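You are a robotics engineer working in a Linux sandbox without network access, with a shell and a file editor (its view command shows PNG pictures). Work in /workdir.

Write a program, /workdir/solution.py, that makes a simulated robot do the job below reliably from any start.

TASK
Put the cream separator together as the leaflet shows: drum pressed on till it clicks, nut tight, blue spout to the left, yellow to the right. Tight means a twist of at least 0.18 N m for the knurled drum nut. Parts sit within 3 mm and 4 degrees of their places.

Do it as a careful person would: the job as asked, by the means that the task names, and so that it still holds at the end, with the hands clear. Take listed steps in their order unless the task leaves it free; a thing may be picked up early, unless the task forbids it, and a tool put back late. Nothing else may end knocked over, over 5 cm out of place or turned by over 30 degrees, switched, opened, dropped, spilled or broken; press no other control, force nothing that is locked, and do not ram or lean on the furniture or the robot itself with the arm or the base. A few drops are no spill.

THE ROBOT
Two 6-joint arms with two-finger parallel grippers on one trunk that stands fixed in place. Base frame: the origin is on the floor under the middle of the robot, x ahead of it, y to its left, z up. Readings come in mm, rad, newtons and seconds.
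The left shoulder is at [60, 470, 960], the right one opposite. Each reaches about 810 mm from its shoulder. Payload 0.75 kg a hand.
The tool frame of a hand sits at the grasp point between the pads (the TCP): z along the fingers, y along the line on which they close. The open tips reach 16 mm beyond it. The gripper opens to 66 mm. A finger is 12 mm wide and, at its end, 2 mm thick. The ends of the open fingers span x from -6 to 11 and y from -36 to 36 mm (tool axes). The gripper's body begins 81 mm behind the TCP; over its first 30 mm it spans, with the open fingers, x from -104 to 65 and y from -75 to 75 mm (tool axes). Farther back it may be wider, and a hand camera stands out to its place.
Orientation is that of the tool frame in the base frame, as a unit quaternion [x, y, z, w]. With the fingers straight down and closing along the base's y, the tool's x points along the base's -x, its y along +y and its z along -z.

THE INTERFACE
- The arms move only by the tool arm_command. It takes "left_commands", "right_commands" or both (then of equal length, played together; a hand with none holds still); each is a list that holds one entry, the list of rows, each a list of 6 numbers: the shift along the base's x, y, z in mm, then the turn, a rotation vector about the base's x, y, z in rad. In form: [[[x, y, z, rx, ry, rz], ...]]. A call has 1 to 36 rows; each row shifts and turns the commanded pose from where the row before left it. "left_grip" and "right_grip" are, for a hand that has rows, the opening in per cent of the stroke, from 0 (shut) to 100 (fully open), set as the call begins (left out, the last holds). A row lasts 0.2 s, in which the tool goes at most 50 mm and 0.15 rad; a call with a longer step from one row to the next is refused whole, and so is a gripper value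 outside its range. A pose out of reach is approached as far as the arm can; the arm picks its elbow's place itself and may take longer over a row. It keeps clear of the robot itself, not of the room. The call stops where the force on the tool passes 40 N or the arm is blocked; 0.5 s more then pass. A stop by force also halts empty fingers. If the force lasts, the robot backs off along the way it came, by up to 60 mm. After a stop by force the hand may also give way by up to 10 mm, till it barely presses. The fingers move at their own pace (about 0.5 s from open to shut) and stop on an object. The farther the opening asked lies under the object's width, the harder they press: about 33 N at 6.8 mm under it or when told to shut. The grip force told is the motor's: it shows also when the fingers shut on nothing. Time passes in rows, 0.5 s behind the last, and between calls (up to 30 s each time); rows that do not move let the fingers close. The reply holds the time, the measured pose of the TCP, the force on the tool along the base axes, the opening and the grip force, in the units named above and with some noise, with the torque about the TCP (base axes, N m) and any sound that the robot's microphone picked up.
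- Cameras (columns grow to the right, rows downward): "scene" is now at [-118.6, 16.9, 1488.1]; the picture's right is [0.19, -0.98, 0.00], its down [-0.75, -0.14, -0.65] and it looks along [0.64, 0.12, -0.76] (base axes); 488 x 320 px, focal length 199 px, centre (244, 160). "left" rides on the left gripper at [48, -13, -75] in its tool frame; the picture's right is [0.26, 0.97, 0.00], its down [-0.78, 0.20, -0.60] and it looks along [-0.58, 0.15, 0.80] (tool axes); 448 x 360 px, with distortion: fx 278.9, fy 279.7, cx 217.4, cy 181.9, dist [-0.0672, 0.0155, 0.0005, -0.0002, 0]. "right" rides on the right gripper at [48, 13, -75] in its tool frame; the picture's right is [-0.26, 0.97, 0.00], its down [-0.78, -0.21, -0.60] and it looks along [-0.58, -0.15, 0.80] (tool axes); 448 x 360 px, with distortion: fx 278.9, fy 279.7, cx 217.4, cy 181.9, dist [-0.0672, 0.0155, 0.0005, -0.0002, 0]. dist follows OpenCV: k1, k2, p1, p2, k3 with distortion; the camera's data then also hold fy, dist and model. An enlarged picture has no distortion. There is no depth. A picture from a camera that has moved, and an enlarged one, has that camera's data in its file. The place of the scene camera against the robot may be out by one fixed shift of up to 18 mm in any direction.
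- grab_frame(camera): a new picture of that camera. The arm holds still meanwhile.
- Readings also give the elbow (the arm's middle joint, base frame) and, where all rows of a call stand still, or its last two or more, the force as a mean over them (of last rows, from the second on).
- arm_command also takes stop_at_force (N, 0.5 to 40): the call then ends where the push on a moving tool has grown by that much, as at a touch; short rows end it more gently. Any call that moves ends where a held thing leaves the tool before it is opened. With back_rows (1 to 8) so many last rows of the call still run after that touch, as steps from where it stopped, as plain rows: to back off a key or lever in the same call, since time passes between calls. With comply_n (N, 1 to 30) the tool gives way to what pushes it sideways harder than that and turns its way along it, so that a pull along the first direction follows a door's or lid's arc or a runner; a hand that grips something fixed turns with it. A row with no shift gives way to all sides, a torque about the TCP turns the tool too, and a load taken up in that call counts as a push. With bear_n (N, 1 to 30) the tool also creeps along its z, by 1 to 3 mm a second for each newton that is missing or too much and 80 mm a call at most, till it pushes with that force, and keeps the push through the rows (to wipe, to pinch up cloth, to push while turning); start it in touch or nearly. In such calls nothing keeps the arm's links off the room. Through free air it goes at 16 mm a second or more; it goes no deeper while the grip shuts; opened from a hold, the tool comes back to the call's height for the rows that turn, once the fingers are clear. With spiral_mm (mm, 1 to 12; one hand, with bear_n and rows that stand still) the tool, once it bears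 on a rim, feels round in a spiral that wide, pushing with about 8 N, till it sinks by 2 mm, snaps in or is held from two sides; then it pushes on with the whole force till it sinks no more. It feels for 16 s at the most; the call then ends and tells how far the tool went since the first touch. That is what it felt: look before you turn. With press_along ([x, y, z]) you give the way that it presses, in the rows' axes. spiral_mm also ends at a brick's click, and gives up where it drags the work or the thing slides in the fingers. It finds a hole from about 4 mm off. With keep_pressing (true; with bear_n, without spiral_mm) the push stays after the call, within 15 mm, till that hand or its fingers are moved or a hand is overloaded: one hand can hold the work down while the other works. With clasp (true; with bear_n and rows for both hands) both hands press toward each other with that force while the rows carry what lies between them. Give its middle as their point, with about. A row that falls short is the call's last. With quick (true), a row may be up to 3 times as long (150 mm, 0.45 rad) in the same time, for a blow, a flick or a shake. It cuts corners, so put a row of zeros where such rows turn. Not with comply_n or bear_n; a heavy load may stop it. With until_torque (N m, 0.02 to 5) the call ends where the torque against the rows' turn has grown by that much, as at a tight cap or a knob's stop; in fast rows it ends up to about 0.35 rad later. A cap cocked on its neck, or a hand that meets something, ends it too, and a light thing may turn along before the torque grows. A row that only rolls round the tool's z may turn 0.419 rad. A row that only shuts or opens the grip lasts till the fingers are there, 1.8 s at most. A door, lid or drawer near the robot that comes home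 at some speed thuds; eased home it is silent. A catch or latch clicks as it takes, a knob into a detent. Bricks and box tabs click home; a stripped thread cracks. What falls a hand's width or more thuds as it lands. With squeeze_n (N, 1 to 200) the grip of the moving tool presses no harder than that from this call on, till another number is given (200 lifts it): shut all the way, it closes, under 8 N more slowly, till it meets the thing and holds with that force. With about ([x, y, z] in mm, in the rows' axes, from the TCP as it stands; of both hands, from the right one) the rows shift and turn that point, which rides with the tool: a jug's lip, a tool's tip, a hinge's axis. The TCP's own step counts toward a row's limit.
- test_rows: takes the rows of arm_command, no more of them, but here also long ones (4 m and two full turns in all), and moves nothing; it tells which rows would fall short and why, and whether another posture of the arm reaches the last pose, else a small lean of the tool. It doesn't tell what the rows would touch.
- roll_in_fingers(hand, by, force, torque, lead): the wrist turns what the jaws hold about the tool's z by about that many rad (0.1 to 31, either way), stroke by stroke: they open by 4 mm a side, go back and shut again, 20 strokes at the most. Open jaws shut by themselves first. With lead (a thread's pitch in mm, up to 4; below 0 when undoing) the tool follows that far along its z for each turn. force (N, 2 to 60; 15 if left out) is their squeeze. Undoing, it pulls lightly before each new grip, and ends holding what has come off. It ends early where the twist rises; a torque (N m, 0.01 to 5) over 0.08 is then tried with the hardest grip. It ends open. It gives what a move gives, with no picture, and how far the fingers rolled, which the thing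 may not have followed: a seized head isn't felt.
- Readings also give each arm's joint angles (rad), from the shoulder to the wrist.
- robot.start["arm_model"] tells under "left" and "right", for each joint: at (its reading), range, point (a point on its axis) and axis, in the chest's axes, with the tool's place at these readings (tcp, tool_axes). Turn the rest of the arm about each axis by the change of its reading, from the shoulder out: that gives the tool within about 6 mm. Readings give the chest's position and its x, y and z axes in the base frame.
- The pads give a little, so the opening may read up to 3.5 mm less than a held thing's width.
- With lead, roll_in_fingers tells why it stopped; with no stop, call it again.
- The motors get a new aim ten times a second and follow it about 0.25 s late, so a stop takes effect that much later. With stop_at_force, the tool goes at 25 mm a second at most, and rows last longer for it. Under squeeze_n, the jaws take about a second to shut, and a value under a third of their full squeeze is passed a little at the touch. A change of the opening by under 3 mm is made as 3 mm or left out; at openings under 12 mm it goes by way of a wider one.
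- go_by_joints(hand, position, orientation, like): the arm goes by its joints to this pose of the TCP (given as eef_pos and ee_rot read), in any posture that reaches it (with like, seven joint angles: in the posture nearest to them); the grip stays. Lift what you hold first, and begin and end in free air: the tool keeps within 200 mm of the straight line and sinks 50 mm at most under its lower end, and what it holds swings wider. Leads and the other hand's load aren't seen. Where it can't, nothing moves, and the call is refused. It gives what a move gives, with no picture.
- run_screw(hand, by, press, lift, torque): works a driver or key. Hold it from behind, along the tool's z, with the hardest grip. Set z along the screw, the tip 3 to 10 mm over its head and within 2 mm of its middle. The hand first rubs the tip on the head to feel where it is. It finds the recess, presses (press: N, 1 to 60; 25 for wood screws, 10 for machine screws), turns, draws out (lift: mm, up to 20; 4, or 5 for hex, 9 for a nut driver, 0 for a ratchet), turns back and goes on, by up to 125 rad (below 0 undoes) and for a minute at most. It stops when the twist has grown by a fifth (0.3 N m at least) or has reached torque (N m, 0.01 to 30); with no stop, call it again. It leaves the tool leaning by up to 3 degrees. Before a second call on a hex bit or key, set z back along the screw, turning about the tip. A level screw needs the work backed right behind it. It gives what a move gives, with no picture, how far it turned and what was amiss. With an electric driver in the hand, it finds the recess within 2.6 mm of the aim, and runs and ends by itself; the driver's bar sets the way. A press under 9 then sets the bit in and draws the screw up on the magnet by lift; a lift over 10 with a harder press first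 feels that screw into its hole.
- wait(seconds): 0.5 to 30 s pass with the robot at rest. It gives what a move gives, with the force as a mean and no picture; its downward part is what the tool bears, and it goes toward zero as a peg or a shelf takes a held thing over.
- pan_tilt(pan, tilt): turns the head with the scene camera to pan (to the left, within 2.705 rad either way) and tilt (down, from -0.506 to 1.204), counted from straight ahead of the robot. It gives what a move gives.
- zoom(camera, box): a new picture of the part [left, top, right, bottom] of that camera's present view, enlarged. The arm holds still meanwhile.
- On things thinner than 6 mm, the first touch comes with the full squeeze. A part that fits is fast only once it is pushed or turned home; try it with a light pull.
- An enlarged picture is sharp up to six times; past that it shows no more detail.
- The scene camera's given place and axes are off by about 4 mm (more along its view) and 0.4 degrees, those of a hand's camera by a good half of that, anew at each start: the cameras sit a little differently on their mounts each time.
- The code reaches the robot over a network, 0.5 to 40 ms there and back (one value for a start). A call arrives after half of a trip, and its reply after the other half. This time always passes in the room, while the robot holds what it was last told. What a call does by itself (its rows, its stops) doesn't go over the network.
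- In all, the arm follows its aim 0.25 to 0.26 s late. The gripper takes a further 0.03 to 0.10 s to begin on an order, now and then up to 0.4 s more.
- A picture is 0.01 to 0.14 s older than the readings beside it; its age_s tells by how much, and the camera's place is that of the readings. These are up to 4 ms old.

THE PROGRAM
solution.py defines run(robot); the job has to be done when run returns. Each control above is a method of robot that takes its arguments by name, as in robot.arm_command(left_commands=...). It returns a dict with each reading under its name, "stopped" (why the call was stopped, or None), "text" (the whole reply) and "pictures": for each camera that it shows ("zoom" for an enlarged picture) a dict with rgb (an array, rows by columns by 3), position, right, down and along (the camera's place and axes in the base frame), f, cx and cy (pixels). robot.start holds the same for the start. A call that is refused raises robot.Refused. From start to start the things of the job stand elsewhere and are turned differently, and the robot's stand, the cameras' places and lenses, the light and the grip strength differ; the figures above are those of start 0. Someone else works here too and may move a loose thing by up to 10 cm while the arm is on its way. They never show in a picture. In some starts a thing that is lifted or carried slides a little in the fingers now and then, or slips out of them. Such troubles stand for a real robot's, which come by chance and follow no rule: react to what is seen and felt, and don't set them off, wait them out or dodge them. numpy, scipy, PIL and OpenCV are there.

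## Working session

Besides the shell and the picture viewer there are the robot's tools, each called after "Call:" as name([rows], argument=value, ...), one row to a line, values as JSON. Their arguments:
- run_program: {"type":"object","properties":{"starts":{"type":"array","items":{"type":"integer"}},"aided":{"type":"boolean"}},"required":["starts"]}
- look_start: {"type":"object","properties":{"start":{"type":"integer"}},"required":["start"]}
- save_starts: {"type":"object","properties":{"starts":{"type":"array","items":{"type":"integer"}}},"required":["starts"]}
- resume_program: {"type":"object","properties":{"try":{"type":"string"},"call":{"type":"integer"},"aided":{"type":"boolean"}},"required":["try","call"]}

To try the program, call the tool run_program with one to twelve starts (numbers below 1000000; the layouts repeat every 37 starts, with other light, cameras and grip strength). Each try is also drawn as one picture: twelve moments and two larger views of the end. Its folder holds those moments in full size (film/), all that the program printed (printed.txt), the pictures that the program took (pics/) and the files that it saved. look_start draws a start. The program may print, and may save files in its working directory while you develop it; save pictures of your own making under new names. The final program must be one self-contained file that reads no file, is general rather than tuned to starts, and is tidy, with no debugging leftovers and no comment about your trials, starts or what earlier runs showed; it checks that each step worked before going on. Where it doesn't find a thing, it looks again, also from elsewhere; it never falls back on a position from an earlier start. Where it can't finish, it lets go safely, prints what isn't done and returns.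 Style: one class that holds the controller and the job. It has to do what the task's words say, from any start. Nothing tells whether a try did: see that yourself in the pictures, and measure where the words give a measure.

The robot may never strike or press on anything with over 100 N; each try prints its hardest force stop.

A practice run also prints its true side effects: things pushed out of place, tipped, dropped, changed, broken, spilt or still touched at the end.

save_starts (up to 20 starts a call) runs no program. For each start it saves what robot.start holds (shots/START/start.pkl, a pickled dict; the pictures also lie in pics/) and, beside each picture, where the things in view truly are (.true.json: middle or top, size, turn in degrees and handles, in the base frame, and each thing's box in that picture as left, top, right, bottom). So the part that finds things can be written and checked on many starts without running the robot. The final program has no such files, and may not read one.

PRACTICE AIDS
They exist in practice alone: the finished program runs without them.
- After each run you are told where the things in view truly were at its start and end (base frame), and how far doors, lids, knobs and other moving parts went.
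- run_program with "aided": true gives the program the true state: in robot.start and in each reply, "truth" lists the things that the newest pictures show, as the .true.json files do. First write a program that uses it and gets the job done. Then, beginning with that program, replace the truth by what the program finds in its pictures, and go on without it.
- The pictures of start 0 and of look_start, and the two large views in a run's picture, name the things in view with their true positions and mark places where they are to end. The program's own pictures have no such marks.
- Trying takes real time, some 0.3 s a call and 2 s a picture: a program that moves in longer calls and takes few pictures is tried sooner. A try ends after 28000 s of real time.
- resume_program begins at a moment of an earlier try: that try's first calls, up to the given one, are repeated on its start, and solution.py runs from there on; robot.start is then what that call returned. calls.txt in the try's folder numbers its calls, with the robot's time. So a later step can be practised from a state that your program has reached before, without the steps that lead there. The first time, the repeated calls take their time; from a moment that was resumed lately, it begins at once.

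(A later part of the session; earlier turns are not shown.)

```bash
cd /workdir; cat src/e_state.py src/f_fit.py src/g_find.py
```

```text
class Assembler:
    """The controller and the job."""

    def __init__(self, robot):
        self.robot = robot
        self.random = np.random.default_rng(0)
        keys = ["scene", *itertools.product(SIDE, ARM_ERRORS), *SHAPES]
        self.slot = {key: slice(6 * i, 6 * i + 6) for i, key in enumerate(keys)}
        self.state = np.zeros(6 * len(keys))
        self.cov = np.diag(np.r_[SCENE_ERROR, np.tile(np.ravel(list(ARM_ERRORS.values())), 2),
                                 np.zeros(6 * len(SHAPES))] ** 2)
        self.anchor = {}        # part -> (frame that its error counts in, its pose in that frame)
        self.held = {}          # part -> hand
        self.seated = []
        self.read(robot.start)
        self.looked_from = dict(self.q)
        self.plain = {}         # camera -> (a plain picture, the camera's place on what carries it)
        for hand in SIDE:
            pic = picture(hand, robot.start["pictures"][hand])
            self.plain[hand] = pic, inv(self.reading[hand]) @ pic.given
        self.aim = {hand: self.command_for(hand, self.q[hand]) for hand in SIDE}
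        self.trim = {hand: np.zeros(6) for hand in SIDE}
        self.opening = {hand: self.now[hand + "_gripper_width"] for hand in SIDE}

    # ------------------------------------------------------------ what is believed

    def read(self, reply):
        self.now = reply
        self.reading = {hand: frame(reply[hand + "_eef_pos"],
                                    Rotation.from_quat(reply[hand + "_ee_rot"]).as_rotvec()) for hand in SIDE}
        self.q = {hand: joint_angles(inv(frame(SHOULDERS[hand])) @ self.reading[hand]) for hand in SIDE}

    def error(self, key, state=None):
        return (self.state if state is None else state)[self.slot[key]]

    def links(self, hand, q=None, state=None):
        """The true poses of an arm's links at the given joint readings."""
        base = frame(SHOULDERS[hand]) @ twist(self.error((hand, "base"), state))
        links = [base @ link for link in link_frames(
            (self.q[hand] if q is None else q) + self.error((hand, "joints"), state))]
        return links[:5] + [links[5] @ twist(self.error((hand, "slack"), state))]

    def tool(self, hand, state=None):
        return self.links(hand, state=state)[5]

    def solve(self, hand, tools):
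        """The joint readings at which the tool truly has the given poses."""
        base = frame(SHOULDERS[hand]) @ twist(self.error((hand, "base")))
        q = joint_angles(inv(base) @ tools @ inv(twist(self.error((hand, "slack")))))
        q[..., 2] = np.where(q[..., 2] < ELBOW_BEND + 0.1, 0, q[..., 2])
        return q - self.error((hand, "joints"))

    def camera(self, pic, state=None):
        if pic.camera == "scene":
            return pic.given @ twist(self.error("scene", state))
        return (self.tool(pic.camera, state) @ inv(self.reading[pic.camera]) @ pic.given
                @ twist(self.error((pic.camera, "mount"), state)))

    def pose(self, name, state=None):
        pivot, rest = self.anchor[name]
        carrier = self.tool(self.held[name], state) if name in self.held else np.eye(4)
        return carrier @ pivot @ twist(self.error(name, state)) @ rest

    def assume(self, name, pose, spread, hand=None):
        """Begins a new belief about a part: resting, or riding with a hand (spread in tool axes)."""
        self.forget(name)
        if hand:
            self.held[name] = hand
            self.anchor[name] = np.eye(4), inv(self.tool(hand)) @ pose
        else:
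            pivot = frame(moved(pose, SHAPES[name][0].centre))
            self.anchor[name] = pivot, inv(pivot) @ pose
        self.cov[self.slot[name], self.slot[name]] = np.diag(np.square(spread))

    def forget(self, name):
        self.held.pop(name, None)
        self.anchor.pop(name, None)
        self.state[self.slot[name]] = self.cov[self.slot[name]] = self.cov[:, self.slot[name]] = 0

    def arm_bodies(self, hand, q=None, width=None):
        """The bodies of an arm with their poses, the two fingers first."""
        links = self.links(hand, q)
        half = (self.now[hand + "_gripper_width"] if width is None else width) / 2
        fingers = [(FINGER, links[5] @ np.diag([1, side, 1, 1]) @ frame((0, half, 0))) for side in (1, -1)]
        return (fingers + [(body, links[5]) for body in PALM + [CAMERA_CASE[hand]]]
                + [(ARM_LINK, links[1]), (ARM_LINK, links[2])])

    def obstacles(self, pic, state=None):
        """Everything that may hide something from a picture's camera."""
        found = [entry for name in self.anchor for entry in as_obstacles(SHAPES[name], self.pose(name, state))]
        for hand in SIDE:
            shift = np.eye(4) if state is None else self.tool(hand, state) @ inv(self.tool(hand))
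            bodies = self.arm_bodies(hand)[:2 if hand == pic.camera else None]
            found += [(body, inv(shift @ pose), 2.5 if body is FINGER else 5.0) for body, pose in bodies]
        return found

    # ------------------------------------------------------------ fitting shapes to pictures

    def sensitivity(self, pose_of, keys, state):
        """How a pose shifts and turns in the room with each entry of the state."""
        rates, back = np.zeros((6, len(state))), inv(pose_of(state))
        for key in keys:
            for i in range(self.slot[key].start, self.slot[key].stop):
                change = pose_of(state + 1e-6 * (np.arange(len(state)) == i)) @ back - np.eye(4)
                rates[:, i] = change[(0, 1, 2, 2, 0, 1), (3, 3, 3, 1, 2, 0)] / 1e-6
        return rates

    def views(self, pics, names, state):
        """One record for each part in each picture: its visible outline and what moves it there."""
        def arm(hand):
            return [(hand, kind) for kind in ARM_ERRORS] if hand in SIDE else []

        found, part_rates = [], {}
        for pic in pics:
            camera, obstacles = self.camera(pic, state), self.obstacles(pic, state)
            camera_rates = self.sensitivity(lambda s: self.camera(pic, s), arm(pic.camera) or ["scene"], state)
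            for name in names:
                pose = self.pose(name, state)
                points, tangents = visible_outline(pic, camera, SHAPES[name], pose, obstacles)
                if len(points) < 8:
                    continue
                if name not in part_rates:
                    part_rates[name] = self.sensitivity(lambda s: self.pose(name, s),
                                                        [name] + arm(self.held.get(name)), state)
                scale = pic.focal[0] / np.median(norm(moved(pose, points) - camera[:3, 3], axis=1))
                found.append(Record(pic=pic, name=name, points=points, tangents=tangents, scale=scale,
                                    rates=part_rates[name] - camera_rates, quality=0.0))
        return found

    def traced(self, view, state):
        """A view's pixels and normals, and the pixels' rates with the part's shift and turn."""
        pose = self.pose(view.name, state)
        points = moved(pose, view.points)
        pixels, normals, rates = trace(view.pic, self.camera(view.pic, state), points,
                                       view.tangents @ pose[:3, :3].T)
        return pixels, normals, np.concatenate([rates, np.cross(points[:, None], rates)], -1)

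    def search(self, views, state):
        """Samples the state within its uncertainty for the one whose outlines lie best on edges."""
        values, vectors = np.linalg.eigh(self.cov)
        root = vectors * np.sqrt(values.clip(0))
        every, parts = 1 + sum(len(view.points) for view in views) // 300, []
        for view in views:
            pixels, normals, rates = (array[::every] for array in self.traced(view, state))
            parts.append((view.pic, pixels, normals, rates @ (view.rates @ root)))
        across = np.vstack([(normals[..., None] * rates).sum(1) for _, _, normals, rates in parts])
        _, sway, ways = np.linalg.svd(across / np.sqrt(len(across)), full_matrices=False)
        if sway[0] < 1.5:
            return state
        ways, sway = ways[sway > 0.4][:10], sway[sway > 0.4][:10]
        blur = 2 ** int(np.clip(np.log2(sway[0] / 2.5), 1, 3))
        trials = self.random.normal(size=(int(np.clip(300 * np.prod(np.maximum(sway / blur, 1)), 600, 12000)),
                                          len(sway))) * 1.2
        while True:
            trials = trials.astype(np.float32)
            score = sum(agreement(pic, (rates @ ways.T).astype(np.float32) @ trials.T
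                                  + pixels[..., None].astype(np.float32), normals, max(blur, 1.2))
                        for pic, pixels, normals, rates in parts) / len(across) - 0.004 * (trials ** 2).sum(1)
            best = trials[np.argsort(-score)[:25]]
            if blur < 1:
                return state + root @ ways.T @ best[0]
            spread = np.minimum(0.6 * blur / sway, 0.6)
            trials = np.vstack([best] + [best + spread * self.random.normal(size=best.shape) for _ in range(30)])
            blur /= 1.7

    def refine(self, views, state):
        """Pulls the outlines on to the nearest edges; gives the new state and what was learnt."""
        size = len(state)
        for reach in (3.5, 2.5, 2.0):
            rows = []
            for view in views:
                pixels, normals, rates = self.traced(view, state)
                coarse = max(1.0, 0.4 * view.scale)
                gaps, clear = nearest_edges(view.pic, pixels, normals, reach * coarse)
                rows.append((view, (normals[..., None] * rates).sum(1), gaps, clear, coarse))
            start = state
            for _ in range(3):
                information, pull = np.zeros((size, size)), np.zeros(size)
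                for view, rates, gaps, clear, coarse in rows:
                    rest = (gaps - rates @ (view.rates @ (state - start))) / coarse
                    view.quality = np.mean((clear > 0) * np.exp(-rest ** 2))
                    weights = (clear / (1 + (rest / (0.3 * reach)) ** 2) ** 2 * min(1, 30 / len(gaps))
                               / (0.3 ** 2 + (0.2 * view.scale) ** 2))
                    own = rates.T @ (rates * weights[:, None])
                    information += view.rates.T @ own @ view.rates
                    pull += view.rates.T @ (rates.T @ (weights * gaps) + own @ (view.rates @ (start - self.state)))
                state = self.state + np.linalg.solve(np.eye(size) + self.cov @ information, self.cov @ pull)
        return state, information

    def fit(self, pics, names):
        """Updates the belief from the parts that match their pictures; gives all the views."""
        views = self.views(pics, names, self.state)
        if not views:
            return views
        state = self.search(views, self.state)
        if state is not self.state:
            views = self.views(pics, names, state)
        state, information = self.refine(views, state)
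        good = [view for view in views if view.quality > MATCHED]
        if good:
            if len(good) < len(views):
                state, information = self.refine(good, state)
            cov = np.linalg.solve(np.eye(len(state)) + self.cov @ information, self.cov)
            self.state, self.cov = state, (cov + cov.T) / 2
        return views

    # ------------------------------------------------------------ finding things

    def ground(self, points):
        """The height of the board or the table under the points."""
        if "board" not in self.anchor:
            return np.full(points.shape[:-1], TABLE + BOARD_THICKNESS)
        on_board = (abs(points[..., :2] - self.pose("board")[:2, 3]) < BOARD_HALF).all(-1)
        return TABLE + BOARD_THICKNESS * on_board

    def resting(self, name, spot, attitude):
        """The pose of a part with its middle over a spot, lowered on to the ground."""
        pose = frame((*(spot[:2] - moved(attitude, SHAPES[name][0].centre)[:2]), 0)) @ attitude
        points = moved(pose, SPARSE[name])
        return raised(pose, self.ground(spot) - moved(pose, SKINS[name])[:, 2].min()
                      if np.ptp(self.ground(points)) == 0 else (self.ground(points) - points[:, 2]).max())

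    def colour(self, pic, name, state):
        camera = self.camera(pic, state)
        points = moved(self.pose(name, state), SPARSE[name][:600])
        points = points + unit(camera[:3, 3] - points)
        points = points[in_picture(pic, moved(inv(camera), points))]
        points = points[unhidden(points, camera[:3, 3], self.obstacles(pic, state))]
        if len(points) < 5:
            return None
        columns, rows = project(pic, moved(inv(camera), points)).round().astype(int).T
        red, green, blue = np.log(np.median(pic.rgb[rows, columns], 0) + 1.0)
        return np.array([(red + green + blue) / 3, red - blue, green - (red + blue) / 2])

    def colour_match(self, pic, name, state):
        colour, board = (self.colour(pic, key, state) if key in self.anchor else None for key in (name, "board"))
        if colour is None or board is None:
            return 1.0
        return 1 / (1 + norm((colour - board - COLOURS[name]) / (0.8, 0.6, 0.25)) ** 4)

    def unexplained(self, pic):
        """The picture without the edges of the things that are known already."""
        to_camera, covered = inv(self.camera(pic)), np.zeros(pic.field.shape, np.uint8)
        bodies = [(body, self.pose(name)) for name in self.anchor if name != "board" for body in SHAPES[name]]
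        for hand in SIDE:
            bodies += self.arm_bodies(hand)[:2 if hand == pic.camera else None]
        for body, pose in bodies:
            points = moved(to_camera @ pose, body.skin[::len(body.skin) // 1500 + 1])
            points = points[(points[:, 2] > 25) & (abs(points[:, :2]).max(1) < 1.3 * points[:, 2])]
            if len(points):
                cv2.fillConvexPoly(covered, cv2.convexHull(project(pic, points).round().astype(np.int32)), 1)
        field = pic.field * (cv2.dilate(covered, np.ones((5, 5))) == 0)
        return Record(**{**vars(pic), "field": field, "blurred": {}})

    def proposals(self, pic, name, attitudes, low, high):
        """The likeliest resting poses of a part within a rectangle, best first."""
        pic, camera, found = self.unexplained(pic), self.camera(pic), []
        bodies = SHAPES[name][:1] if name.endswith("spout") else SHAPES[name]
        counts = np.ceil((high - low) / 160).astype(int)
        cell = (high - low) / counts
        offsets = np.stack(np.meshgrid(*(np.arange(-c / 2, c / 2, 4) for c in cell), [0]), -1).reshape(-1, 3)
        for index, attitude in itertools.product(np.ndindex(*counts), attitudes):
            spot = np.r_[low + (np.array(index) + 0.5) * cell, 0]
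            pose = frame(spot - moved(attitude, bodies[0].centre)) @ attitude
            pose = raised(pose, self.ground(spot) - moved(pose, SPARSE[name])[:, 2].min())
            points, tangents = visible_outline(pic, camera, bodies, pose, as_obstacles(bodies, pose), 7)
            if len(points) < 8:
                continue
            points = moved(pose, points)
            normals = trace(pic, camera, points, tangents @ pose[:3, :3].T)[1]
            shifts = offsets + np.outer(self.ground(spot + offsets) - self.ground(spot), UP)
            local = (moved(inv(camera), points).astype(np.float32)[:, None]
                     + (shifts @ camera[:3, :3]).astype(np.float32))
            scores = agreement(pic, project(pic, local).transpose(0, 2, 1), normals, 2.5) / (len(points) + 10)
            for _ in range(2):
                best = scores.argmax()
                found.append((scores[best], spot + offsets[best], attitude))
                scores[norm(offsets - offsets[best], axis=1) < 25] = -1
        chosen = []
        for _, spot, attitude in sorted(found, key=lambda entry: -entry[0]):
            if len(chosen) < 10 and all(norm(spot - other) > 15 or abs(attitude - turned).max() > 0.5
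                                        for other, turned in chosen):
                chosen.append((spot, attitude))
        return chosen

    def spout_heading(self, pic, name, pose):
        """The pose of a spout, turned so that its tube lies where the picture shows one."""
        def score(trial):
            points, tangents = visible_outline(pic, camera, SHAPES[name][1:], trial,
                                               as_obstacles(SHAPES[name], trial), 3)
            pixels, normals, _ = trace(pic, camera, moved(trial, points), tangents @ trial[:3, :3].T)
            return agreement(pic, pixels[..., None], normals, 2.5)[0] / (len(points) + 10)

        camera = self.camera(pic)
        return max(pose @ about(2, np.radians(np.arange(0, 360, 3))), key=score)

    def guesses(self, pic, name, spot, attitude):
        """Poses near a proposal with their spreads: lying level, and propped on something."""
        pose = self.resting(name, spot, attitude)
        spin = 0.0 if name in ROUND and abs(attitude[2, 2]) > 0.99 else 0.1
        if name.endswith("spout"):
            pose = self.spout_heading(pic, name, pose)
        level = raised(pose, self.ground(spot) - moved(pose, SKINS[name])[:, 2].min())
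        if abs(attitude[2, 2]) < 0.99 and name != "leaflet":
            return [(pose, (5, 5, 4, 0.15, 0.15, 0.1))]
        found = [(level, (5, 5, 0.3, 0.003, 0.003, spin))]
        if name in COLOURS and "board" in self.anchor and name != "leaflet":
            away = spot[:2] - self.pose("board")[:2, 3]
            beyond = abs(away) - BOARD_HALF
            foot = norm(SKINS[name][moved(attitude, SKINS[name])[:, 2] < 1 + moved(
                attitude, SKINS[name])[:, 2].min(), :2], axis=1).max()
            if -10 < beyond.max() < foot + 10:
                outward = np.r_[np.sign(away) * (beyond == beyond.max()), 0]
                slope = np.arctan(BOARD_THICKNESS / (foot + max(beyond.max(), 0)))
                tipped = frame(turn=slope * np.cross(UP, outward)) @ frame(turn=untwist(pose)[3:])
                found.append((self.resting(name, spot, tipped), (5, 5, 2, 0.08, 0.08, spin)))
        return found

    def find(self, name, pics, attitudes, low, high):
        """Searches a rectangle for a part; the first picture proposes, all of them judge."""
        self.forget(name)
        best, most = None, 0.0
        for spot, attitude in self.proposals(pics[0], name, attitudes, low, high):
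            for pose, spread in self.guesses(pics[0], name, spot, attitude):
                self.assume(name, pose, spread)
                views = self.views(pics, [name], self.state)
                if views:
                    state = self.search(views, self.state)
                    views = self.views(pics, [name], state)
                if views:
                    state, _ = self.refine(views, state)
                    count = sum(len(view.points) for view in views)
                    quality = (sum(view.quality * len(view.points) for view in views) / count
                               * self.colour_match(pics[0], name, state))
                    evidence = (quality - 0.35) * np.sqrt(count)
                    if quality > 0.45 and evidence > max(most, 1.0):
                        best, most = (self.pose(name, state), spread), evidence
                self.forget(name)
        if best:
            self.assume(name, best[0], np.array(best[1]) * 0.6)
            self.fit(pics, [name])
        return most
```

```bash
cd /workdir; cat src/h_motion.py src/i_plan.py
```

```text
    # ------------------------------------------------------------ moving

    def command_for(self, hand, q, sense=0.0, push=0.0):
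        """The pose to command so that the soft joints, moving in a sense, rest at q and push down."""
        links = link_frames(q)
        weight, effort = weight_torques(links), joint_torques(links, links[5][:3, 3], -push * UP)
        play = JOINT_PLAY + (0, 0.001 * abs(weight[1]), 0, 0, 0, 0)
        sense = np.clip(sense + effort / 0.1, -1, 1)
        return frame(SHOULDERS[hand]) @ link_frames(q + JOINT_GIVE * (effort - weight) + play * sense)[5]

    def send(self, hand, poses, **options):
        """Plays commanded poses as rows; tells whether they all ran."""
        rows = []
        for pose in poses:
            step = np.r_[(pose - self.aim[hand])[:3, 3], untwist(pose @ inv(self.aim[hand]))[3:]]
            count = int(max(norm(step[:3]) / 48, norm(step[3:]) / 0.145)) + 1
            rows += [(step / count).tolist()] * count
            self.aim[hand] = pose
        for first in range(0, len(rows), 36):
            self.read(self.robot.arm_command(**{hand + "_commands": [rows[first:first + 36]]}, **options))
            if self.now["stopped"] or "out of reach" in self.now["text"]:
                self.aim[hand], self.trim[hand] = self.command_for(hand, self.q[hand]), np.zeros(6)
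                return False
        return True

    def drive(self, hand, path, speed=30.0, push=0.0, learn=True, **options):
        """Follows joint angles from where the arm is, at so many mm a row, easing in and out."""
        fine = [self.q[hand]]
        for q in path:
            fine += list(np.linspace(fine[-1], q, int(abs(q - fine[-1]).max() / 0.05) + 2)[1:])
        tools = [link_frames(q)[5] for q in fine]
        steps = np.array([untwist(inv(a) @ b) for a, b in zip(tools, tools[1:])])
        way = np.r_[0, np.cumsum(np.maximum(norm(steps[:, :3], axis=1) / speed, norm(steps[:, 3:], axis=1) / 0.11))]
        count = int(way[-1]) + (3 if way[-1] > 1.5 else 2)
        pace = np.minimum(np.minimum(np.arange(count), np.arange(count)[::-1]) + 1, 3)
        marks = np.cumsum(pace) / pace.sum() * way[-1]
        poses, last, sense = [], fine[0], np.zeros(6)
        for q in np.stack([np.interp(marks, way, column) for column in np.transpose(fine)], 1):
            sense = np.clip(sense + (q - last) / (0.001, 0.001, 0.002, 0.003, 0.003, 0.004), -1, 1)
            poses.append(self.command_for(hand, q + self.trim[hand], sense, push))
            last = q
        done = self.send(hand, poses, **options)
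        if done and learn:
            self.trim[hand] += 0.3 * np.clip(fine[-1] - self.q[hand], -0.012, 0.012)
        return done

    def grip(self, hand, opening, **options):
        self.opening[hand] = opening
        self.send(hand, [self.aim[hand]] * 3, **{hand + "_grip": min(100 * opening / STROKE, 100)}, **options)
        return self.now[hand + "_gripper_width"]

    def line(self, hand, start, end):
        """Joint angles along a straight move of the tool, or None if it leaves the joints' ranges."""
        step = untwist(inv(start) @ end)
        shares = np.linspace(0, 1, int(norm(step[:3]) / 8 + norm(step[3:]) / 0.1) + 2)[1:]
        path = self.solve(hand, np.array([start @ twist(share * step) for share in shares]))
        return list(path) if within_range(path, 0.08).all() else None

    def slide(self, hand, tool, speed=12.0, **options):
        """Moves the tool straight to a pose."""
        path = self.line(hand, self.tool(hand), tool)
        return path is not None and self.drive(hand, path, speed, **options)

    def settle(self, hand, tool, sideways=0.8, upright=2.0):
        """Corrects until the tool is at a pose, within so many mm; tells whether it got near."""
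        def miss():
            now = self.tool(hand)
            return norm(np.r_[(now - tool)[:3, 3] / (sideways, sideways, upright), untwist(inv(tool) @ now)[3:] / 0.02])

        for tolerance in (1, 1, 1, 1.2, 1.4, 1.7):
            if miss() < tolerance or not self.slide(hand, tool):
                break
        return miss() < 3

    # ------------------------------------------------------------ keeping clear

    def terrain(self, hand=None, without=None, extra=()):
        """Height maps of all that stands in a hand's way, with a narrow and a wide margin."""
        spots = MAP_CORNER + MAP_CELL * (np.indices(MAP_SHAPE).transpose(1, 2, 0) + 0.5)
        heights = np.where(spots[..., 0] < TRUNK_FRONT, TRUNK_TOP, self.ground(spots)).astype(np.float32)
        clouds = [moved(self.pose(name), SKINS[name]) for name in self.anchor
                  if name not in (without, "board") and self.held.get(name, "") != hand]
        if hand:
            clouds += [moved(pose, body.skin) + shift for body, pose in self.arm_bodies(OTHER[hand])
                       for shift in ((8, 8, 8), (8, -8, 8), (-8, 8, 8), (-8, -8, 8))]
        points = np.vstack(clouds + list(extra))
        np.maximum.at(heights, map_cells(points), points[:, 2].astype(np.float32))
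        return Record(narrow=cv2.dilate(heights, np.ones((3, 3))) + 1.0,
                      wide=cv2.dilate(heights, cv2.getStructuringElement(cv2.MORPH_ELLIPSE, (15, 15))) + 12.0)

    def hand_points(self, hand, width):
        """Points on a hand in tool axes, with the part that it holds."""
        finger = FINGER.skin + (0, width / 2, 0)
        palm = [body.skin + 3 * unit(body.skin - body.centre) for body in PALM + [CAMERA_CASE[hand]]]
        return np.vstack([finger, finger * (1, -1, 1)] + palm)

    def clearance(self, hand, q, points, heights):
        """How far the given points of the tool and the forearm stay above a height map."""
        links = self.links(hand, q)
        points = np.vstack([moved(links[5], points), moved(links[2], ARM_LINK.skin)])
        return (points[:, 2] - heights[map_cells(points)]).min()

    def route(self, hand, goal, opening):
        """A clear path to the joint angles: straight, or by way of raised ends."""
        terrain = self.terrain(hand)
        points = np.vstack([self.hand_points(hand, opening)] + [
            moved(inv(self.tool(hand)) @ self.pose(name), SPARSE[name]) for name in self.held
            if self.held[name] == hand])

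        def exits(q):
            tool = self.links(hand, q)[5]
            homeward = unit(np.r_[SHOULDERS[hand][:2] - tool[:2, 3], 0])
            floor = min(0, self.clearance(hand, q, points, terrain.narrow)) - 0.5
            for rise, back in ((0, 0), (25, 0), (50, 0), (50, 40), (90, 0), (90, 50), (90, 110), (140, 0),
                               (140, 70), (140, 150), (200, 0), (200, 100), (200, 200), (270, 120), (30, 100)):
                path = self.line(hand, tool, frame(rise * UP + back * homeward) @ tool)
                if (path is not None and self.clearance(hand, path[-1], points, terrain.wide) > 0
                        and all(self.clearance(hand, p, points, terrain.narrow) > floor for p in path)):
                    yield rise + back, path

        def free(a, b):
            return all(self.clearance(hand, q, points, terrain.wide) > 0
                       for q in np.linspace(a, b, int((abs(b - a) @ (60, 50, 35, 20, 20, 12))) + 2))

        pairs = sorted(itertools.product(exits(self.q[hand]), exits(goal)), key=lambda pair: pair[0][0] + pair[1][0])
        for detour in ([], [PARKED[hand] * (0, 1, 1, 1, 1, 1) + (goal[0], 0, 0, 0, 0, 0)], [PARKED[hand]]):
            for (_, out), (_, back) in pairs:
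                stops = [out[-1], *detour, back[-1]]
                if all(free(a, b) for a, b in zip(stops, stops[1:])):
                    return out + detour + back[::-1] + [goal]
        return None

    def travel(self, hand, goal, opening=None):
        """Takes a hand to the joint angles through free air; an empty one changes its opening there."""
        width = self.now[hand + "_gripper_width"]
        path = self.route(hand, goal, width if opening is None else opening)
        if path is None:
            return False
        if opening is not None and abs(opening - width) > 2:
            self.grip(hand, opening)
        return self.drive(hand, path)

    def park(self, hand):
        return abs(self.q[hand] - PARKED[hand]).max() < 0.1 or self.travel(hand, PARKED[hand])

    # ------------------------------------------------------------ planning

    def seat(self, name):
        return raised(self.pose("motor"), SEATS[name]) @ about(2, HEADINGS.get(name, 0.0))

    def goals(self, name):
        """The poses in which a part may be set on the separator, with what speaks against each."""
        seat = raised(self.seat(name), DROPS.get(name, 0))
        if name == "stopper":
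            return [(seat @ turn, 0 if i % 18 == 0 else 12) for i, turn in enumerate(TURNS)]
        return [(seat, 0)]

    def stages(self, name, terrain):
        """Poses on free parts of the board where a part can be put down to be taken anew."""
        if name == "stopper":
            attitudes = TURNS[::3] @ LYING
        else:
            attitudes = TURNS[:1] if name in ROUND else TURNS[::3]
        foot = SPARSE[name][SPARSE[name][:, 2] < 3] if name != "stopper" else SPARSE[name]
        board, found = self.pose("board")[:3, 3], []
        for x, y in itertools.product(np.arange(-140, 70, 25), np.arange(-330, 331, 30)):
            for attitude in attitudes:
                pose = frame(board + (x, y, 0) - moved(attitude, SHAPES[name][0].centre) * (1, 1, 0)) @ attitude
                pose = raised(pose, -moved(attitude, SPARSE[name])[:, 2].min())
                if ((abs(moved(pose, foot) - board)[:, :2] < BOARD_HALF + (15 if name in WIDE else -8)).all()
                        and terrain.wide[map_cells(moved(pose, SPARSE[name][:400]))].max() < board[2] + 13):
                    found.append(pose)
        found.sort(key=lambda pose: pose[0, 3] + 0.4 * abs(pose[1, 3]))
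        return [(pose, 4.0) for pose in found[:500:1 + min(len(found), 500) // 150]]

    @staticmethod
    def hover_height(name, pose, terrain):
        """How far a part has to rise from a pose to be free of what is under it."""
        points = moved(pose, SPARSE[name])
        return max(terrain.narrow[map_cells(points)].max() - points[:, 2].min(), 5) + 9

    def way_in(self, hand, tool, opening, terrain):
        """The pose from which the open hand can come straight to a tool pose, if there is one."""
        points = self.hand_points(hand, opening)
        there = moved(tool, points)
        if (there[:, 2] < terrain.narrow[map_cells(there)]).any():
            return None
        for upward in (0, 0.6, 3):
            outside = frame(45 * unit(upward * UP - tool[:3, 2])) @ tool
            path = self.line(hand, tool, outside)
            if (path is not None and within_range(path[-1])
                    and all(self.clearance(hand, q, points, terrain.narrow) > 0 for q in path)):
                return outside
        return None

    def end_costs(self, hand, name, pose, tools, terrain):
        """What speaks against having a part at a pose, and just above it, with each of the grips."""
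        tools = pose @ tools
        low, high = (strain(self.solve(hand, raised(tools, rise)))
                     for rise in (0, self.hover_height(name, pose, terrain)))
        return (low + high) / 2 + np.where(tools[..., 2, 2] > -0.05, np.inf, 0)

    def plan(self, name, goals, start=None, extra=(), must_stage=False):
        """The next move of a part toward one of the goals: straight there, else to a stage."""
        start = self.pose(name) if start is None else start
        kinds, hands = grips_of(name), list(SIDE)
        tools, base = np.array([kind.tools for kind in kinds]), np.array([kind.cost for kind in kinds])[:, None]
        bare = self.terrain(without=name)
        later = self.terrain(without=name, extra=extra)
        maps = [self.terrain(without=name, extra=[moved(start, SKINS[name])])] + [later] * len(goals)
        ends, sound = [(start, 0.0)] + goals, set()

        def costs_at(i):
            return np.array([self.end_costs(hand, name, ends[i][0], tools, maps[i] if i else bare)
                             for hand in hands]) + ends[i][1] + base / 2

        def joined(costs):
            return costs.min(-1, keepdims=True) if name in ROUND else costs

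        def leg(first, lasts):
            """The cheapest hand and grip from one end to one of several, as (end, hand, kind, turn) twice."""
            total = joined(costs[first]) + joined(costs[lasts])
            last, hand, kind, turn = np.unravel_index(total.argmin(), total.shape)
            return [(end, hand, kind, costs[end, hand, kind].argmin() if name in ROUND else turn)
                    for end in (first, lasts[last])]

        def holds(entry):
            end, hand, kind, turn = entry
            if entry not in sound and self.way_in(hands[hand], ends[end][0] @ tools[kind, turn],
                                                  kinds[kind].opening, maps[end]) is None:
                costs[entry] = np.inf
                return False
            sound.add(entry)
            return True

        costs, finals = np.array([costs_at(i) for i in range(len(ends))]), list(range(1, len(ends)))
        stages = []
        for _ in range(6000):
            onward = joined(costs[finals]).min(0)
            direct = np.inf if must_stage else (joined(costs[0]) + onward).min()
            if direct > 11 and not stages:
                more = self.stages(name, later)
                stages = list(range(len(ends), len(ends) + len(more))) or [0]
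                ends, maps = ends + more, maps + [later] * len(more)
                costs = np.array(list(costs) + [costs_at(i) for i in range(len(costs), len(ends))], np.float32)
            staged = np.array([np.inf])
            if stages and stages[0]:
                between = joined(costs[stages[0]:])
                staged = sum((between + end).min((1, 2, 3)) for end in (joined(costs[0]), onward))
            if min(direct, staged.min()) == np.inf:
                return None
            stage = stages[staged.argmin()] if staged.min() < direct else None
            entries = leg(0, finals) if stage is None else leg(0, [stage]) + leg(stage, finals)
            if all(holds(entry) for entry in entries):
                (_, hand, kind, turn), (end, _, _, end_turn) = entries[:2]
                return Record(name=name, hand=hands[hand], kind=kinds[kind], tool=tools[kind, turn],
                              goal=ends[end][0] @ tools[kind, end_turn] @ inv(tools[kind, turn]),
                              final=stage is None, cost=min(direct, staged.min()))
        return None
```

```bash
cd /workdir; cat src/j_look.py src/k_job.py
```

```text
    # ------------------------------------------------------------ looking

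    def snap(self, camera, box=None):
        if box is None:
            return self.robot.grab_frame(camera=camera)["pictures"][camera]
        return self.robot.zoom(camera=camera, box=[int(edge) for edge in box])["pictures"]["zoom"]

    def lens(self, camera):
        """A camera's plain picture from before, moved to where the camera is now."""
        pic, mount = self.plain[camera]
        return Record(**{**vars(pic), "given": self.reading.get(camera, np.eye(4)) @ mount})

    def focus(self, camera, points):
        """A picture that is enlarged as far as the given points allow."""
        lens = self.lens(camera)
        pixels = project(lens, moved(inv(self.camera(lens)), points))
        low, high = pixels.min(0), pixels.max(0)
        share = max(((high - low + 24) / lens.size).max(), 1 / 6 if camera == "scene" else 1 / 3)
        if share > 0.8:
            return picture(camera, self.snap(camera))
        half = np.round(lens.size * share / 2)
        middle = np.clip(np.round((low + high) / 2), half, lens.size - half)
        return picture(camera, self.snap(camera, [*(middle - half), *(middle + half)]))

    def overview(self):
        """The whole work place from the head, put together from six enlarged pictures."""
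        width, height = self.lens("scene").size // 4
        tiles = [[self.snap("scene", (left, top, left + width, top + height))
                  for left in width // 2 + width * np.arange(3)] for top in (height - 10, 2 * height - 10)]
        return picture("scene", {**tiles[0][0], "rgb": np.vstack([np.hstack([tile["rgb"] for tile in row])
                                                                  for row in tiles])})

    def loosen(self, key, spread):
        self.cov[self.slot[key], self.slot[key]] += np.diag(np.square(spread))

    def age(self):
        """Lets go of what was known about an arm's error in a posture that it has left."""
        for hand in SIDE:
            change, slot = norm(self.q[hand] - self.looked_from[hand]), self.slot[hand, "slack"]
            kept = np.exp(-change / 0.4)
            self.state[slot] *= kept
            self.cov[slot] *= kept
            self.cov[:, slot] *= kept
            self.loosen((hand, "slack"), np.array(ARM_ERRORS["slack"]) * np.sqrt(1.02 - kept ** 2))
            self.loosen((hand, "joints"), np.full(6, 0.001 * np.sqrt(change)))
            self.looked_from[hand] = self.q[hand]

    def match(self, pics, name):
        """Fits all known things to the pictures; gives how well one of them matches."""
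        self.age()
        views = [view for view in self.fit(pics, [key for key in self.anchor if key != "leaflet"])
                 if view.name == name]
        return sum(view.quality * len(view.points) for view in views) / (1 + sum(len(view.points) for view in views))

    def look(self, name, cameras, spread, wider=None, around=None):
        """Measures a part that may have shifted by a spread, or at worst by a wider one."""
        points = moved(self.pose(name), SPARSE[name])
        points = points if around is None else np.vstack([points, around])
        pics = [self.focus(camera, points) for camera in cameras]
        self.loosen(name, spread)
        before = self.state, self.cov.copy()
        quality = self.match(pics, name)
        if quality < WELL_MATCHED and wider is not None:
            first, (self.state, self.cov) = (self.state, self.cov), before
            self.loosen(name, wider)
            second = self.match(pics, name)
            if second > max(quality + 0.08, MATCHED):
                return True
            self.state, self.cov = first
        return quality > MATCHED

    def viewpoints(self, hand, target, distances, elevations):
        """Clear postures in which a hand's camera looks at a point, with their bearings and elevations."""
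        heading = np.arctan2(*(target[:2] - SHOULDERS[hand][:2])[::-1])
        place, axis = map(np.array, CAMERA_MOUNT[hand])
        terrain, points, found = self.terrain(hand), self.hand_points(hand, STROKE)[::5], []
        for swing, elevation, distance in itertools.product(np.radians(np.arange(-60, 61, 15)), elevations, distances):
            tool = tool_pointing(heading + swing, PI / 2 - elevation - np.arctan2(-axis[0], axis[2]))
            tool[:3, 3] = target - moved(tool, place + distance * unit(axis))
            q = self.solve(hand, tool)
            if strain(q) < 3 and self.clearance(hand, q, points, terrain.wide) > 15:
                found.append(Record(q=q, eye=moved(tool, place), distance=distance, swing=swing, elevation=elevation))
        return found

    def watch(self, hand, name):
        """Brings a hand to where its camera sees a part from the side, across the head's view."""
        points = moved(self.pose(name), SPARSE[name][:150])
        target, head = points.mean(0), self.camera(self.lens("scene"))[:3, 3]
        obstacles = [entry for entry in self.obstacles(self.lens(hand)) if entry[0] is not FINGER]
        foot = points[points[:, 2] < points[:, 2].min() + 20]

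        def merit(view):
            seen = unhidden(foot + 3 * unit(view.eye - foot), view.eye, obstacles).mean()
            across = norm(np.cross(unit(view.eye - target), unit(head - target)))
            return 4 * min(seen, 0.4) + 2 * across - view.distance / 300 - 0.3 * strain(view.q)

        views = self.viewpoints(hand, target, (260, 320, 400), np.radians((15, 25, 35, 45)))
        return any(self.travel(hand, view.q, STROKE) for view in sorted(views, key=merit, reverse=True)[:3])

    # ------------------------------------------------------------ taking stock

    def find_motor(self, pic):
        """Finds the motor, by which all other places are then reckoned."""
        prior = self.state.copy(), self.cov.copy()
        if not self.find("motor", [pic], TURNS[:1], np.array([380.0, -300]), np.array([720.0, 300])):
            return False
        motor, (self.state, self.cov) = frame((*self.pose("motor")[:2, 3], TABLE + BOARD_THICKNESS)), prior
        self.assume("motor", motor, np.zeros(6))
        self.assume("board", motor @ frame((-50, 0, 0)), (2, 2, 0, 0, 0, 0))
        self.assume("holder", motor @ frame((40, 145, 0)), (2, 2, 0, 0, 0, 0))
        self.match([pic], "motor")
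        return True

    def find_loose(self, name, pics):
        """Searches the whole work place for a part in the ways that it can stand or lie."""
        middle = self.pose("board")[:2, 3]
        if name == "leaflet":
            return self.find(name, pics, about(2, np.radians(np.arange(-24, 25, 3))) @ about(1, 0.53),
                             middle + (220, -500), middle + (440, 200))
        ways = [TURNS[:1]]
        if name == "stopper":
            ways = [TURNS[:18:2], [turn @ LYING @ roll for turn in TURNS[::2] for roll in TURNS[:18:6]]]
        return any(self.find(name, pics, attitudes, middle - (215, 530), middle + (310, 530)) for attitudes in ways)

    def calibrate(self, hand):
        """Learns an arm's errors from pictures of the things taken in different postures."""
        views = self.viewpoints(hand, self.pose("motor")[:3, 3] + 80 * UP, (340, 400), np.radians((30, 40, 50)))
        for swing, elevation in ((0, 0.87), (0.6, 0.52), (-0.6, 0.52)):
            view = min(views, key=lambda view: norm((view.swing - swing, view.elevation - elevation)) + view.distance / 1e3)
            if self.travel(hand, view.q + (0, 0, 0, 0, 0, 0.7 * swing), STROKE):
                self.match([picture(hand, self.snap(hand))], "motor")
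        self.park(hand)

    def survey(self):
        for hand in SIDE:
            self.drive(hand, [PARKED[hand]])
        self.read(self.robot.pan_tilt(pan=0.0, tilt=0.87))
        pic = picture("scene", self.snap("scene"))
        self.plain["scene"] = pic, pic.given
        pic = self.overview()
        self.find_motor(pic)
        for name in ("leaflet", "bowl", "yellow spout", "blue spout", "chamber", "drum", "cover", "cone", "float",
                     "nut", "stopper"):
            self.find_loose(name, [pic])
        for hand in SIDE:
            self.calibrate(hand)

    # ------------------------------------------------------------ handling parts

    def tool_for(self, name, pose):
        """The tool pose that brings a held part to a pose."""
        return pose @ inv(self.pose(name)) @ self.tool(self.held[name])

    def pick(self, move):
        """Takes a part as planned and lifts it clear; tells whether the hand holds it."""
        name, hand, kind = move.name, move.hand, move.kind
        self.park(OTHER[hand])
        outside = self.way_in(hand, self.pose(name) @ move.tool, kind.opening, self.terrain())
        if outside is None or not self.travel(hand, self.solve(hand, outside), kind.opening):
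            return False
        outside = inv(self.pose(name)) @ outside
        for share in (0.65, 1.0):
            if not self.look(name, [hand], RESTING):
                return False
            self.slide(hand, self.pose(name) @ outside @ twist(share * untwist(inv(outside) @ move.tool)))
        self.look(name, [hand], RESTING)
        self.settle(hand, self.pose(name) @ move.tool)
        width = self.grip(hand, 0)
        if not kind.width - 4.5 < width < kind.width + 3:
            return False
        self.assume(name, self.tool(hand) @ inv(move.tool), GRIPPED, hand)
        rise = self.hover_height(name, self.pose(name), self.terrain(without=name))
        self.slide(hand, raised(self.tool(hand), rise))
        return self.look(name, [hand], HELD, SLIPPED)

    def align(self, move, height, near):
        """Brings the held part over its goal, by sight; tells whether it is still in the hand."""
        name, hand = move.name, move.hand
        for _ in range(3):
            self.settle(hand, self.tool_for(name, raised(move.goal, height)), near, 2.5)
            if not self.look(name, ["scene", *SIDE], HELD, SLIPPED, moved(move.goal, SPARSE[name])):
                return False
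            if norm((self.pose(name) - move.goal)[:2, 3]) < near + 0.3 and lean(inv(move.goal) @ self.pose(name)) < 0.03:
                break
        return True

    def bring(self, move):
        name, hand = move.name, move.hand
        rise = self.hover_height(name, move.goal, self.terrain(without=name))
        self.travel(hand, self.solve(hand, self.tool_for(name, raised(move.goal, rise))))
        self.watch(OTHER[hand], name)
        self.align(move, rise, 2.0)
        self.align(move, GATES[name] + 5, 0.8)

    def lower(self, move, push=3):
        name, hand = move.name, move.hand
        self.slide(hand, self.tool_for(name, move.goal), 5.0, push=push, learn=False)
        self.look(name, ["scene", *SIDE], HELD, SLIPPED)

    def press(self, move):
        """Pushes the held part down, harder and harder, until it clicks."""
        for push in range(12, 60, 6):
            self.slide(move.hand, self.tool_for(move.name, move.goal), push=push, learn=False)
            if "snap" in self.now["text"] or "click" in self.now["text"]:
                return True
            if self.now["stopped"] or self.now[move.hand + "_contact_force"][2] > 33:
                break
        return False

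    def release(self, move):
        """Lets go of a part and draws the hand back."""
        name, hand = move.name, move.hand
        self.slide(hand, self.tool(hand), learn=False)
        pose = self.pose(name)
        self.grip(hand, move.kind.opening)
        self.assume(name, raised(pose, -DROPS.get(name, 0)), RELEASED if name in ROUND else (*RELEASED[:5], 0.02))
        outside = self.way_in(hand, self.tool(hand), move.kind.opening, self.terrain())
        self.slide(hand, raised(self.tool(hand), 35) if outside is None else outside)

    # ------------------------------------------------------------ the nut

    def widest_stroke(self):
        """The hand, the grip and the headings, clockwise, that turn the nut farthest in one go."""
        terrain, seat, found = self.terrain(without="nut"), self.seat("nut"), []
        for hand, kind in itertools.product(SIDE, grips_of("nut")[4:10]):
            points = self.hand_points(hand, kind.opening)[::3]
            headings = np.arctan2(*(seat[:2, 3] - SHOULDERS[hand][:2])[::-1]) + np.radians(np.arange(90, -91, -5))
            low, high = (self.solve(hand, raised(seat, rise) @ about(2, headings) @ kind.tools[0]) for rise in (0, 12))
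            good = [max(strain(a), strain(b)) < 4.5 and self.clearance(hand, a, points, terrain.narrow) > 0
                    for a, b in zip(low, high)]
            runs = [[i for i, _ in run] for fine, run in itertools.groupby(enumerate(good), lambda e: e[1]) if fine]
            if runs:
                found.append((hand, kind, headings[max(runs, key=len)]))
        return max(found, key=lambda entry: len(entry[2]) - entry[1].cost, default=None)

    def arc(self, hand, kind, headings):
        """Joint angles that take a hand round the nut."""
        place = frame((*self.pose("motor")[:2, 3], self.pose("nut")[2, 3] + 1))
        return list(self.solve(hand, place @ about(2, headings) @ kind.tools[0]))


def run(robot):
    Assembler(robot).run()
```

```bash
cd /workdir; cat dev.py; cat solution.py; cat build.py lg.sh; ls runs | tail -30; df -h /workdir | tail -1
```

```text
"""dev wrapper: logging, overlays, checkpoints"""
import sys,os,time,pickle,traceback; sys.path.insert(0,'/workdir')
import numpy as np,cv2
from PIL import Image
import sep
from sep import *
np.set_printoptions(precision=2,suppress=True,linewidth=220)
NAMES={'separator motor':'motor','separator drum':'drum','dividing cone':'cone','drum cover':'cover','knurled drum nut':'nut','skim milk spout':'blue spout','cream spout':'yellow spout','float chamber':'chamber','milk float':'float','separator bowl':'bowl','milk stopper':'stopper','dairy board':'board'}
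LOG=open('log.txt','w') if os.path.basename(os.getcwd())!='workdir' else sys.stdout
def log(*a): print(*a,file=LOG,flush=True)
class Spy:
    def __init__(s,robot,n=0): s.r=robot; s.n=n; s.start=robot.start; s.Refused=robot.Refused; s.truth={}; s.rec=[]; s.note(robot.start)
    def note(s,r):
        for t in r.get('truth') or []:
            if t['name'] in NAMES: s.truth[NAMES[t['name']]]=t
    def __getattr__(s,k):
        f=getattr(s.r,k)
        def g(**kw):
            s.n+=1; t=time.time(); r=f(**kw); s.note(r); r['real']=time.time()-t
            s.rec.append((s.n,k,kw,{a:b for a,b in r.items() if a not in('pictures','truth','arm_model')}))
            extra=[l for l in r['text'].split('\n') if not l.startswith(('t:','left_','right_','chest','head')) and 'joints allow' not in l] if k not in('zoom','grab_frame') else []
            if r.get('stopped') or extra: log(f'   !{s.n} {k}',r.get('stopped'),' | '.join(extra)[:300])
            return r
        return g
def ov(a,pic,views):
    im=pic.rgb.copy(); sc=1 if im.shape[1]>600 else 2
    im=cv2.resize(im,None,fx=sc,fy=sc,interpolation=cv2.INTER_CUBIC)
    for v in views:
        if v.pic is pic:
            for p in (a.traced(v,a.state)[0]+.5)*sc-.5: cv2.circle(im,tuple(np.round(p*16).astype(int)),14,(0,255,0) if v.quality>MATCHED else (255,0,0),-1,cv2.LINE_AA,4)
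    return im
def fmt(u): return '[%.1f %.1f %.1f|%.1f %.1f %.1f]'%(*u[:3],*np.degrees(u[3:]))
class Dev(Assembler):
    quiet=0; shots=0
    def rel(s,n):
        P=s.pose(n); M=s.pose('motor'); a=P[:3,2]
        return '(%.1f %.1f %.1f tilt %.1f %.1f%s)'%(*(P-M)[:3,3],np.degrees(np.arcsin(a[0])),np.degrees(np.arcsin(a[1])),'' if n in ROUND else ' yaw %.1f'%np.degrees(np.arctan2(P[1,0],P[0,0])))
    def err(s,n):
        T=s.robot.truth
        if n not in T or 'motor' not in T: return ''
        L=SKINS[n]; c=moved(s.pose(n),(L.max(0)+L.min(0))/2); o=np.array([*T['motor']['centre'][:2],758])-s.pose('motor')[:3,3]
        return 'err%s tt%s'%((c+o-T[n]['centre']).round(1),T[n]['tilt'])
    def match(s,pics,name):
        pre=pickle.dumps(s.pack()); s._v=[]; q=super().match(pics,name); n=s.robot.n; tag=f'{n:04d}'
        while os.path.exists(f'ov/{tag}.pkl'): tag+='b'
        os.makedirs('ov',exist_ok=True); pickle.dump((pre,[{**{k:getattr(p,k) for k in('camera','given','rgb','bend','focal','centre')}} for p in pics],name),open(f'ov/{tag}.pkl','wb'))
        for p in pics: Image.fromarray(ov(s,p,s._v)).save(f'ov/{tag}_{p.camera}.jpg',quality=88)
        log(f' {tag} match {name} q{q:.2f}',' '.join(p.camera[0].upper()+':'+','.join(f'{v.name[:3]}{v.quality*100:.0f}'+(f'/{len(v.points)}' if v.name==name else '') for v in s._v if v.pic is p and (v.name==name or v.quality<.5)) for p in pics),s.rel(name) if name in s.anchor else '',s.err(name) if name in s.anchor else '')
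        return q
    def fit(s,pics,names):
        s._v=super().fit(pics,names); return s._v
    def find(s,name,*a,**k):
        t=time.time(); e=super().find(name,*a,**k); log(f' {s.robot.n} find {name} {e:.1f} {time.time()-t:.0f}s',s.rel(name) if e and 'motor' in s.anchor else '',s.err(name) if e and 'motor' in s.anchor else ''); return e
    def drive(s,hand,path,*a,**k):
        r=super().drive(hand,path,*a,**k); want=s.links(hand,path[-1])[5]; T=s.tool(hand)
        log(f'  {s.robot.n} drive {hand[0]} {len(path)}{"" if r else " FAILED"} miss',fmt(np.r_[(T-want)[:3,3],untwist(T@inv(want))[3:]]),'F',np.round(s.now[hand+'_contact_force']).astype(int),'w%.1f'%s.now[hand+'_gripper_width'],k or ''); return r
    def grip(s,hand,opening,**k):
        w=super().grip(hand,opening,**k); log(f'  {s.robot.n} grip {hand[0]} {opening:.0f} -> {w} f{s.now[hand+"_grasp_force"]}'); return w
    def route(s,*a,**k):
        t=time.time(); r=super().route(*a,**k)
        if r is None or time.time()-t>2: log('  route',a[0],r is not None,'%.1fs'%(time.time()-t))
        return r
    def plan(s,name,*a,**k):
        t=time.time(); m=super().plan(name,*a,**k)
        if m is None: log('PLAN',name,None)
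        else:
            T=s.pose(name)@m.tool if name in s.anchor else m.tool; G=m.goal@m.tool; f=lambda T:np.degrees(np.arccos(-T[2,2]))
            log(f'PLAN {name} {m.hand} w{m.kind.width:.0f} tilt {f(T):.0f}->{f(G):.0f} final {m.final} cost {m.cost:.1f} {time.time()-t:.1f}s')
        return m
    def pack(s): return {k:v for k,v in vars(s).items() if k not in('robot','_v','plain')}
    def checkpoint(s,tag):
        s.read(s.robot.wait(seconds=0.5)); log(f'CHECKPOINT {tag} call {s.robot.n}')
        pickle.dump((s.pack(),s.plain,s.robot.n,s.robot.truth),open(f'ck_{tag}.pkl','wb'))
def start(robot,cls=Dev,resume=None):
    if resume is None: return cls(Spy(robot))
    d,plain,n,truth=pickle.load(open(resume,'rb')); a=cls.__new__(cls); vars(a).update(d); a.plain=plain; a.robot=Spy(robot,n); a.robot.truth={**truth,**a.robot.truth}; a.read(robot.start); return a
def guarded(a,f):
    t=time.time()
    try: f(a)
    except Exception: log(traceback.format_exc()); print('CRASH',traceback.format_exc()[-400:])
    pickle.dump(a.robot.rec,open('rec.pkl','wb')); R=a.robot.rec; T=[e[3]['t'] for e in R if 't' in e[3]] or [0]; log('END calls',a.robot.n,'real %.0fs sim %.0fs cpu %.0fs'%(time.time()-t,T[-1]-T[0],time.process_time()),{k:(sum(e[1]==k for e in R),round(sum(e[3]['real'] for e in R if e[1]==k))) for k in {e[1] for e in R}})
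import sys; sys.path.insert(0,'/workdir')
from dev import *
def tr(a): 
    T=a.robot.truth; return ' '.join(f"{n} {T[n]['centre']} y{T[n]['yaw']}" for n in ('nut','drum','motor'))
def job(a):
    h,kind,H=a.widest_stroke(); a.grip(h,40); log(a.now['left_eef_pos']); Q=a.arc(h,kind,H); a.drive(h,Q[14:8:-1]); log(tr(a))
    a.assume('nut',a.pose('nut'),(3,3,.5,0,0,0)); a.assume('cover',a.pose('cover'),(3,3,.5,0,0,0))
    for tq in (.3,.5,.8,None):
        Q=a.arc(h,kind,H); a.settle(h,a.links(h,Q[7])[5]); a.grip(h,0); r0=a.reading[h]; log('M',a.now['left_moment'])
        P=frame(a.pose('motor')[:3,3]+(-3.5,-2,0)); T=a.tool(h)
        for k in range(5):
            ok=a.drive(h,list(a.solve(h,P@about(2,-np.radians([5*k+5]))@inv(P)@T)),push=2,learn=False,**({'until_torque':tq} if tq else {}))
            a.snap('scene',[200,130,281,183]); log('  TQ',tq,'turned %.1f'%np.degrees(untwist(a.reading[h]@inv(r0))[5]),a.now['left_moment'],tr(a))
            if not ok: break
        a.grip(h,40)
def run(robot): guarded(start(robot,resume='/workdir/runs/022_start0/ck_nut_stop.pkl'),job)
import glob
def build():
    s=''.join(open(f).read() for f in sorted(glob.glob('/workdir/src/*.py')))
    open('/workdir/sep.py','w').write(s)
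if __name__=='__main__': build()
#!/bin/bash
# condensed log: lg.sh RUN [extra grep -v]
f=$(ls -d /workdir/runs/$1* | head -1)/log.txt
grep -v -E "^  [0-9]+ drive . [0-9]+ miss.*[0-9] $" $f | cut -c1-${2:-200}
009_start2
009_start3
009_start4
010_start1
010_start2
010_start3
011_start2
012_start0
013_start1
013_start14
013_start17
013_start20
013_start25
013_start28
013_start31
013_start33
013_start35
013_start36
013_start7
013_start9
014_start0
015_start0
016_start0
017_start0
018_start0
019_start0
020_start0
021_start0
022_start0
023_start0
/dev/vda        252G  2.0G   80G   3% /
```

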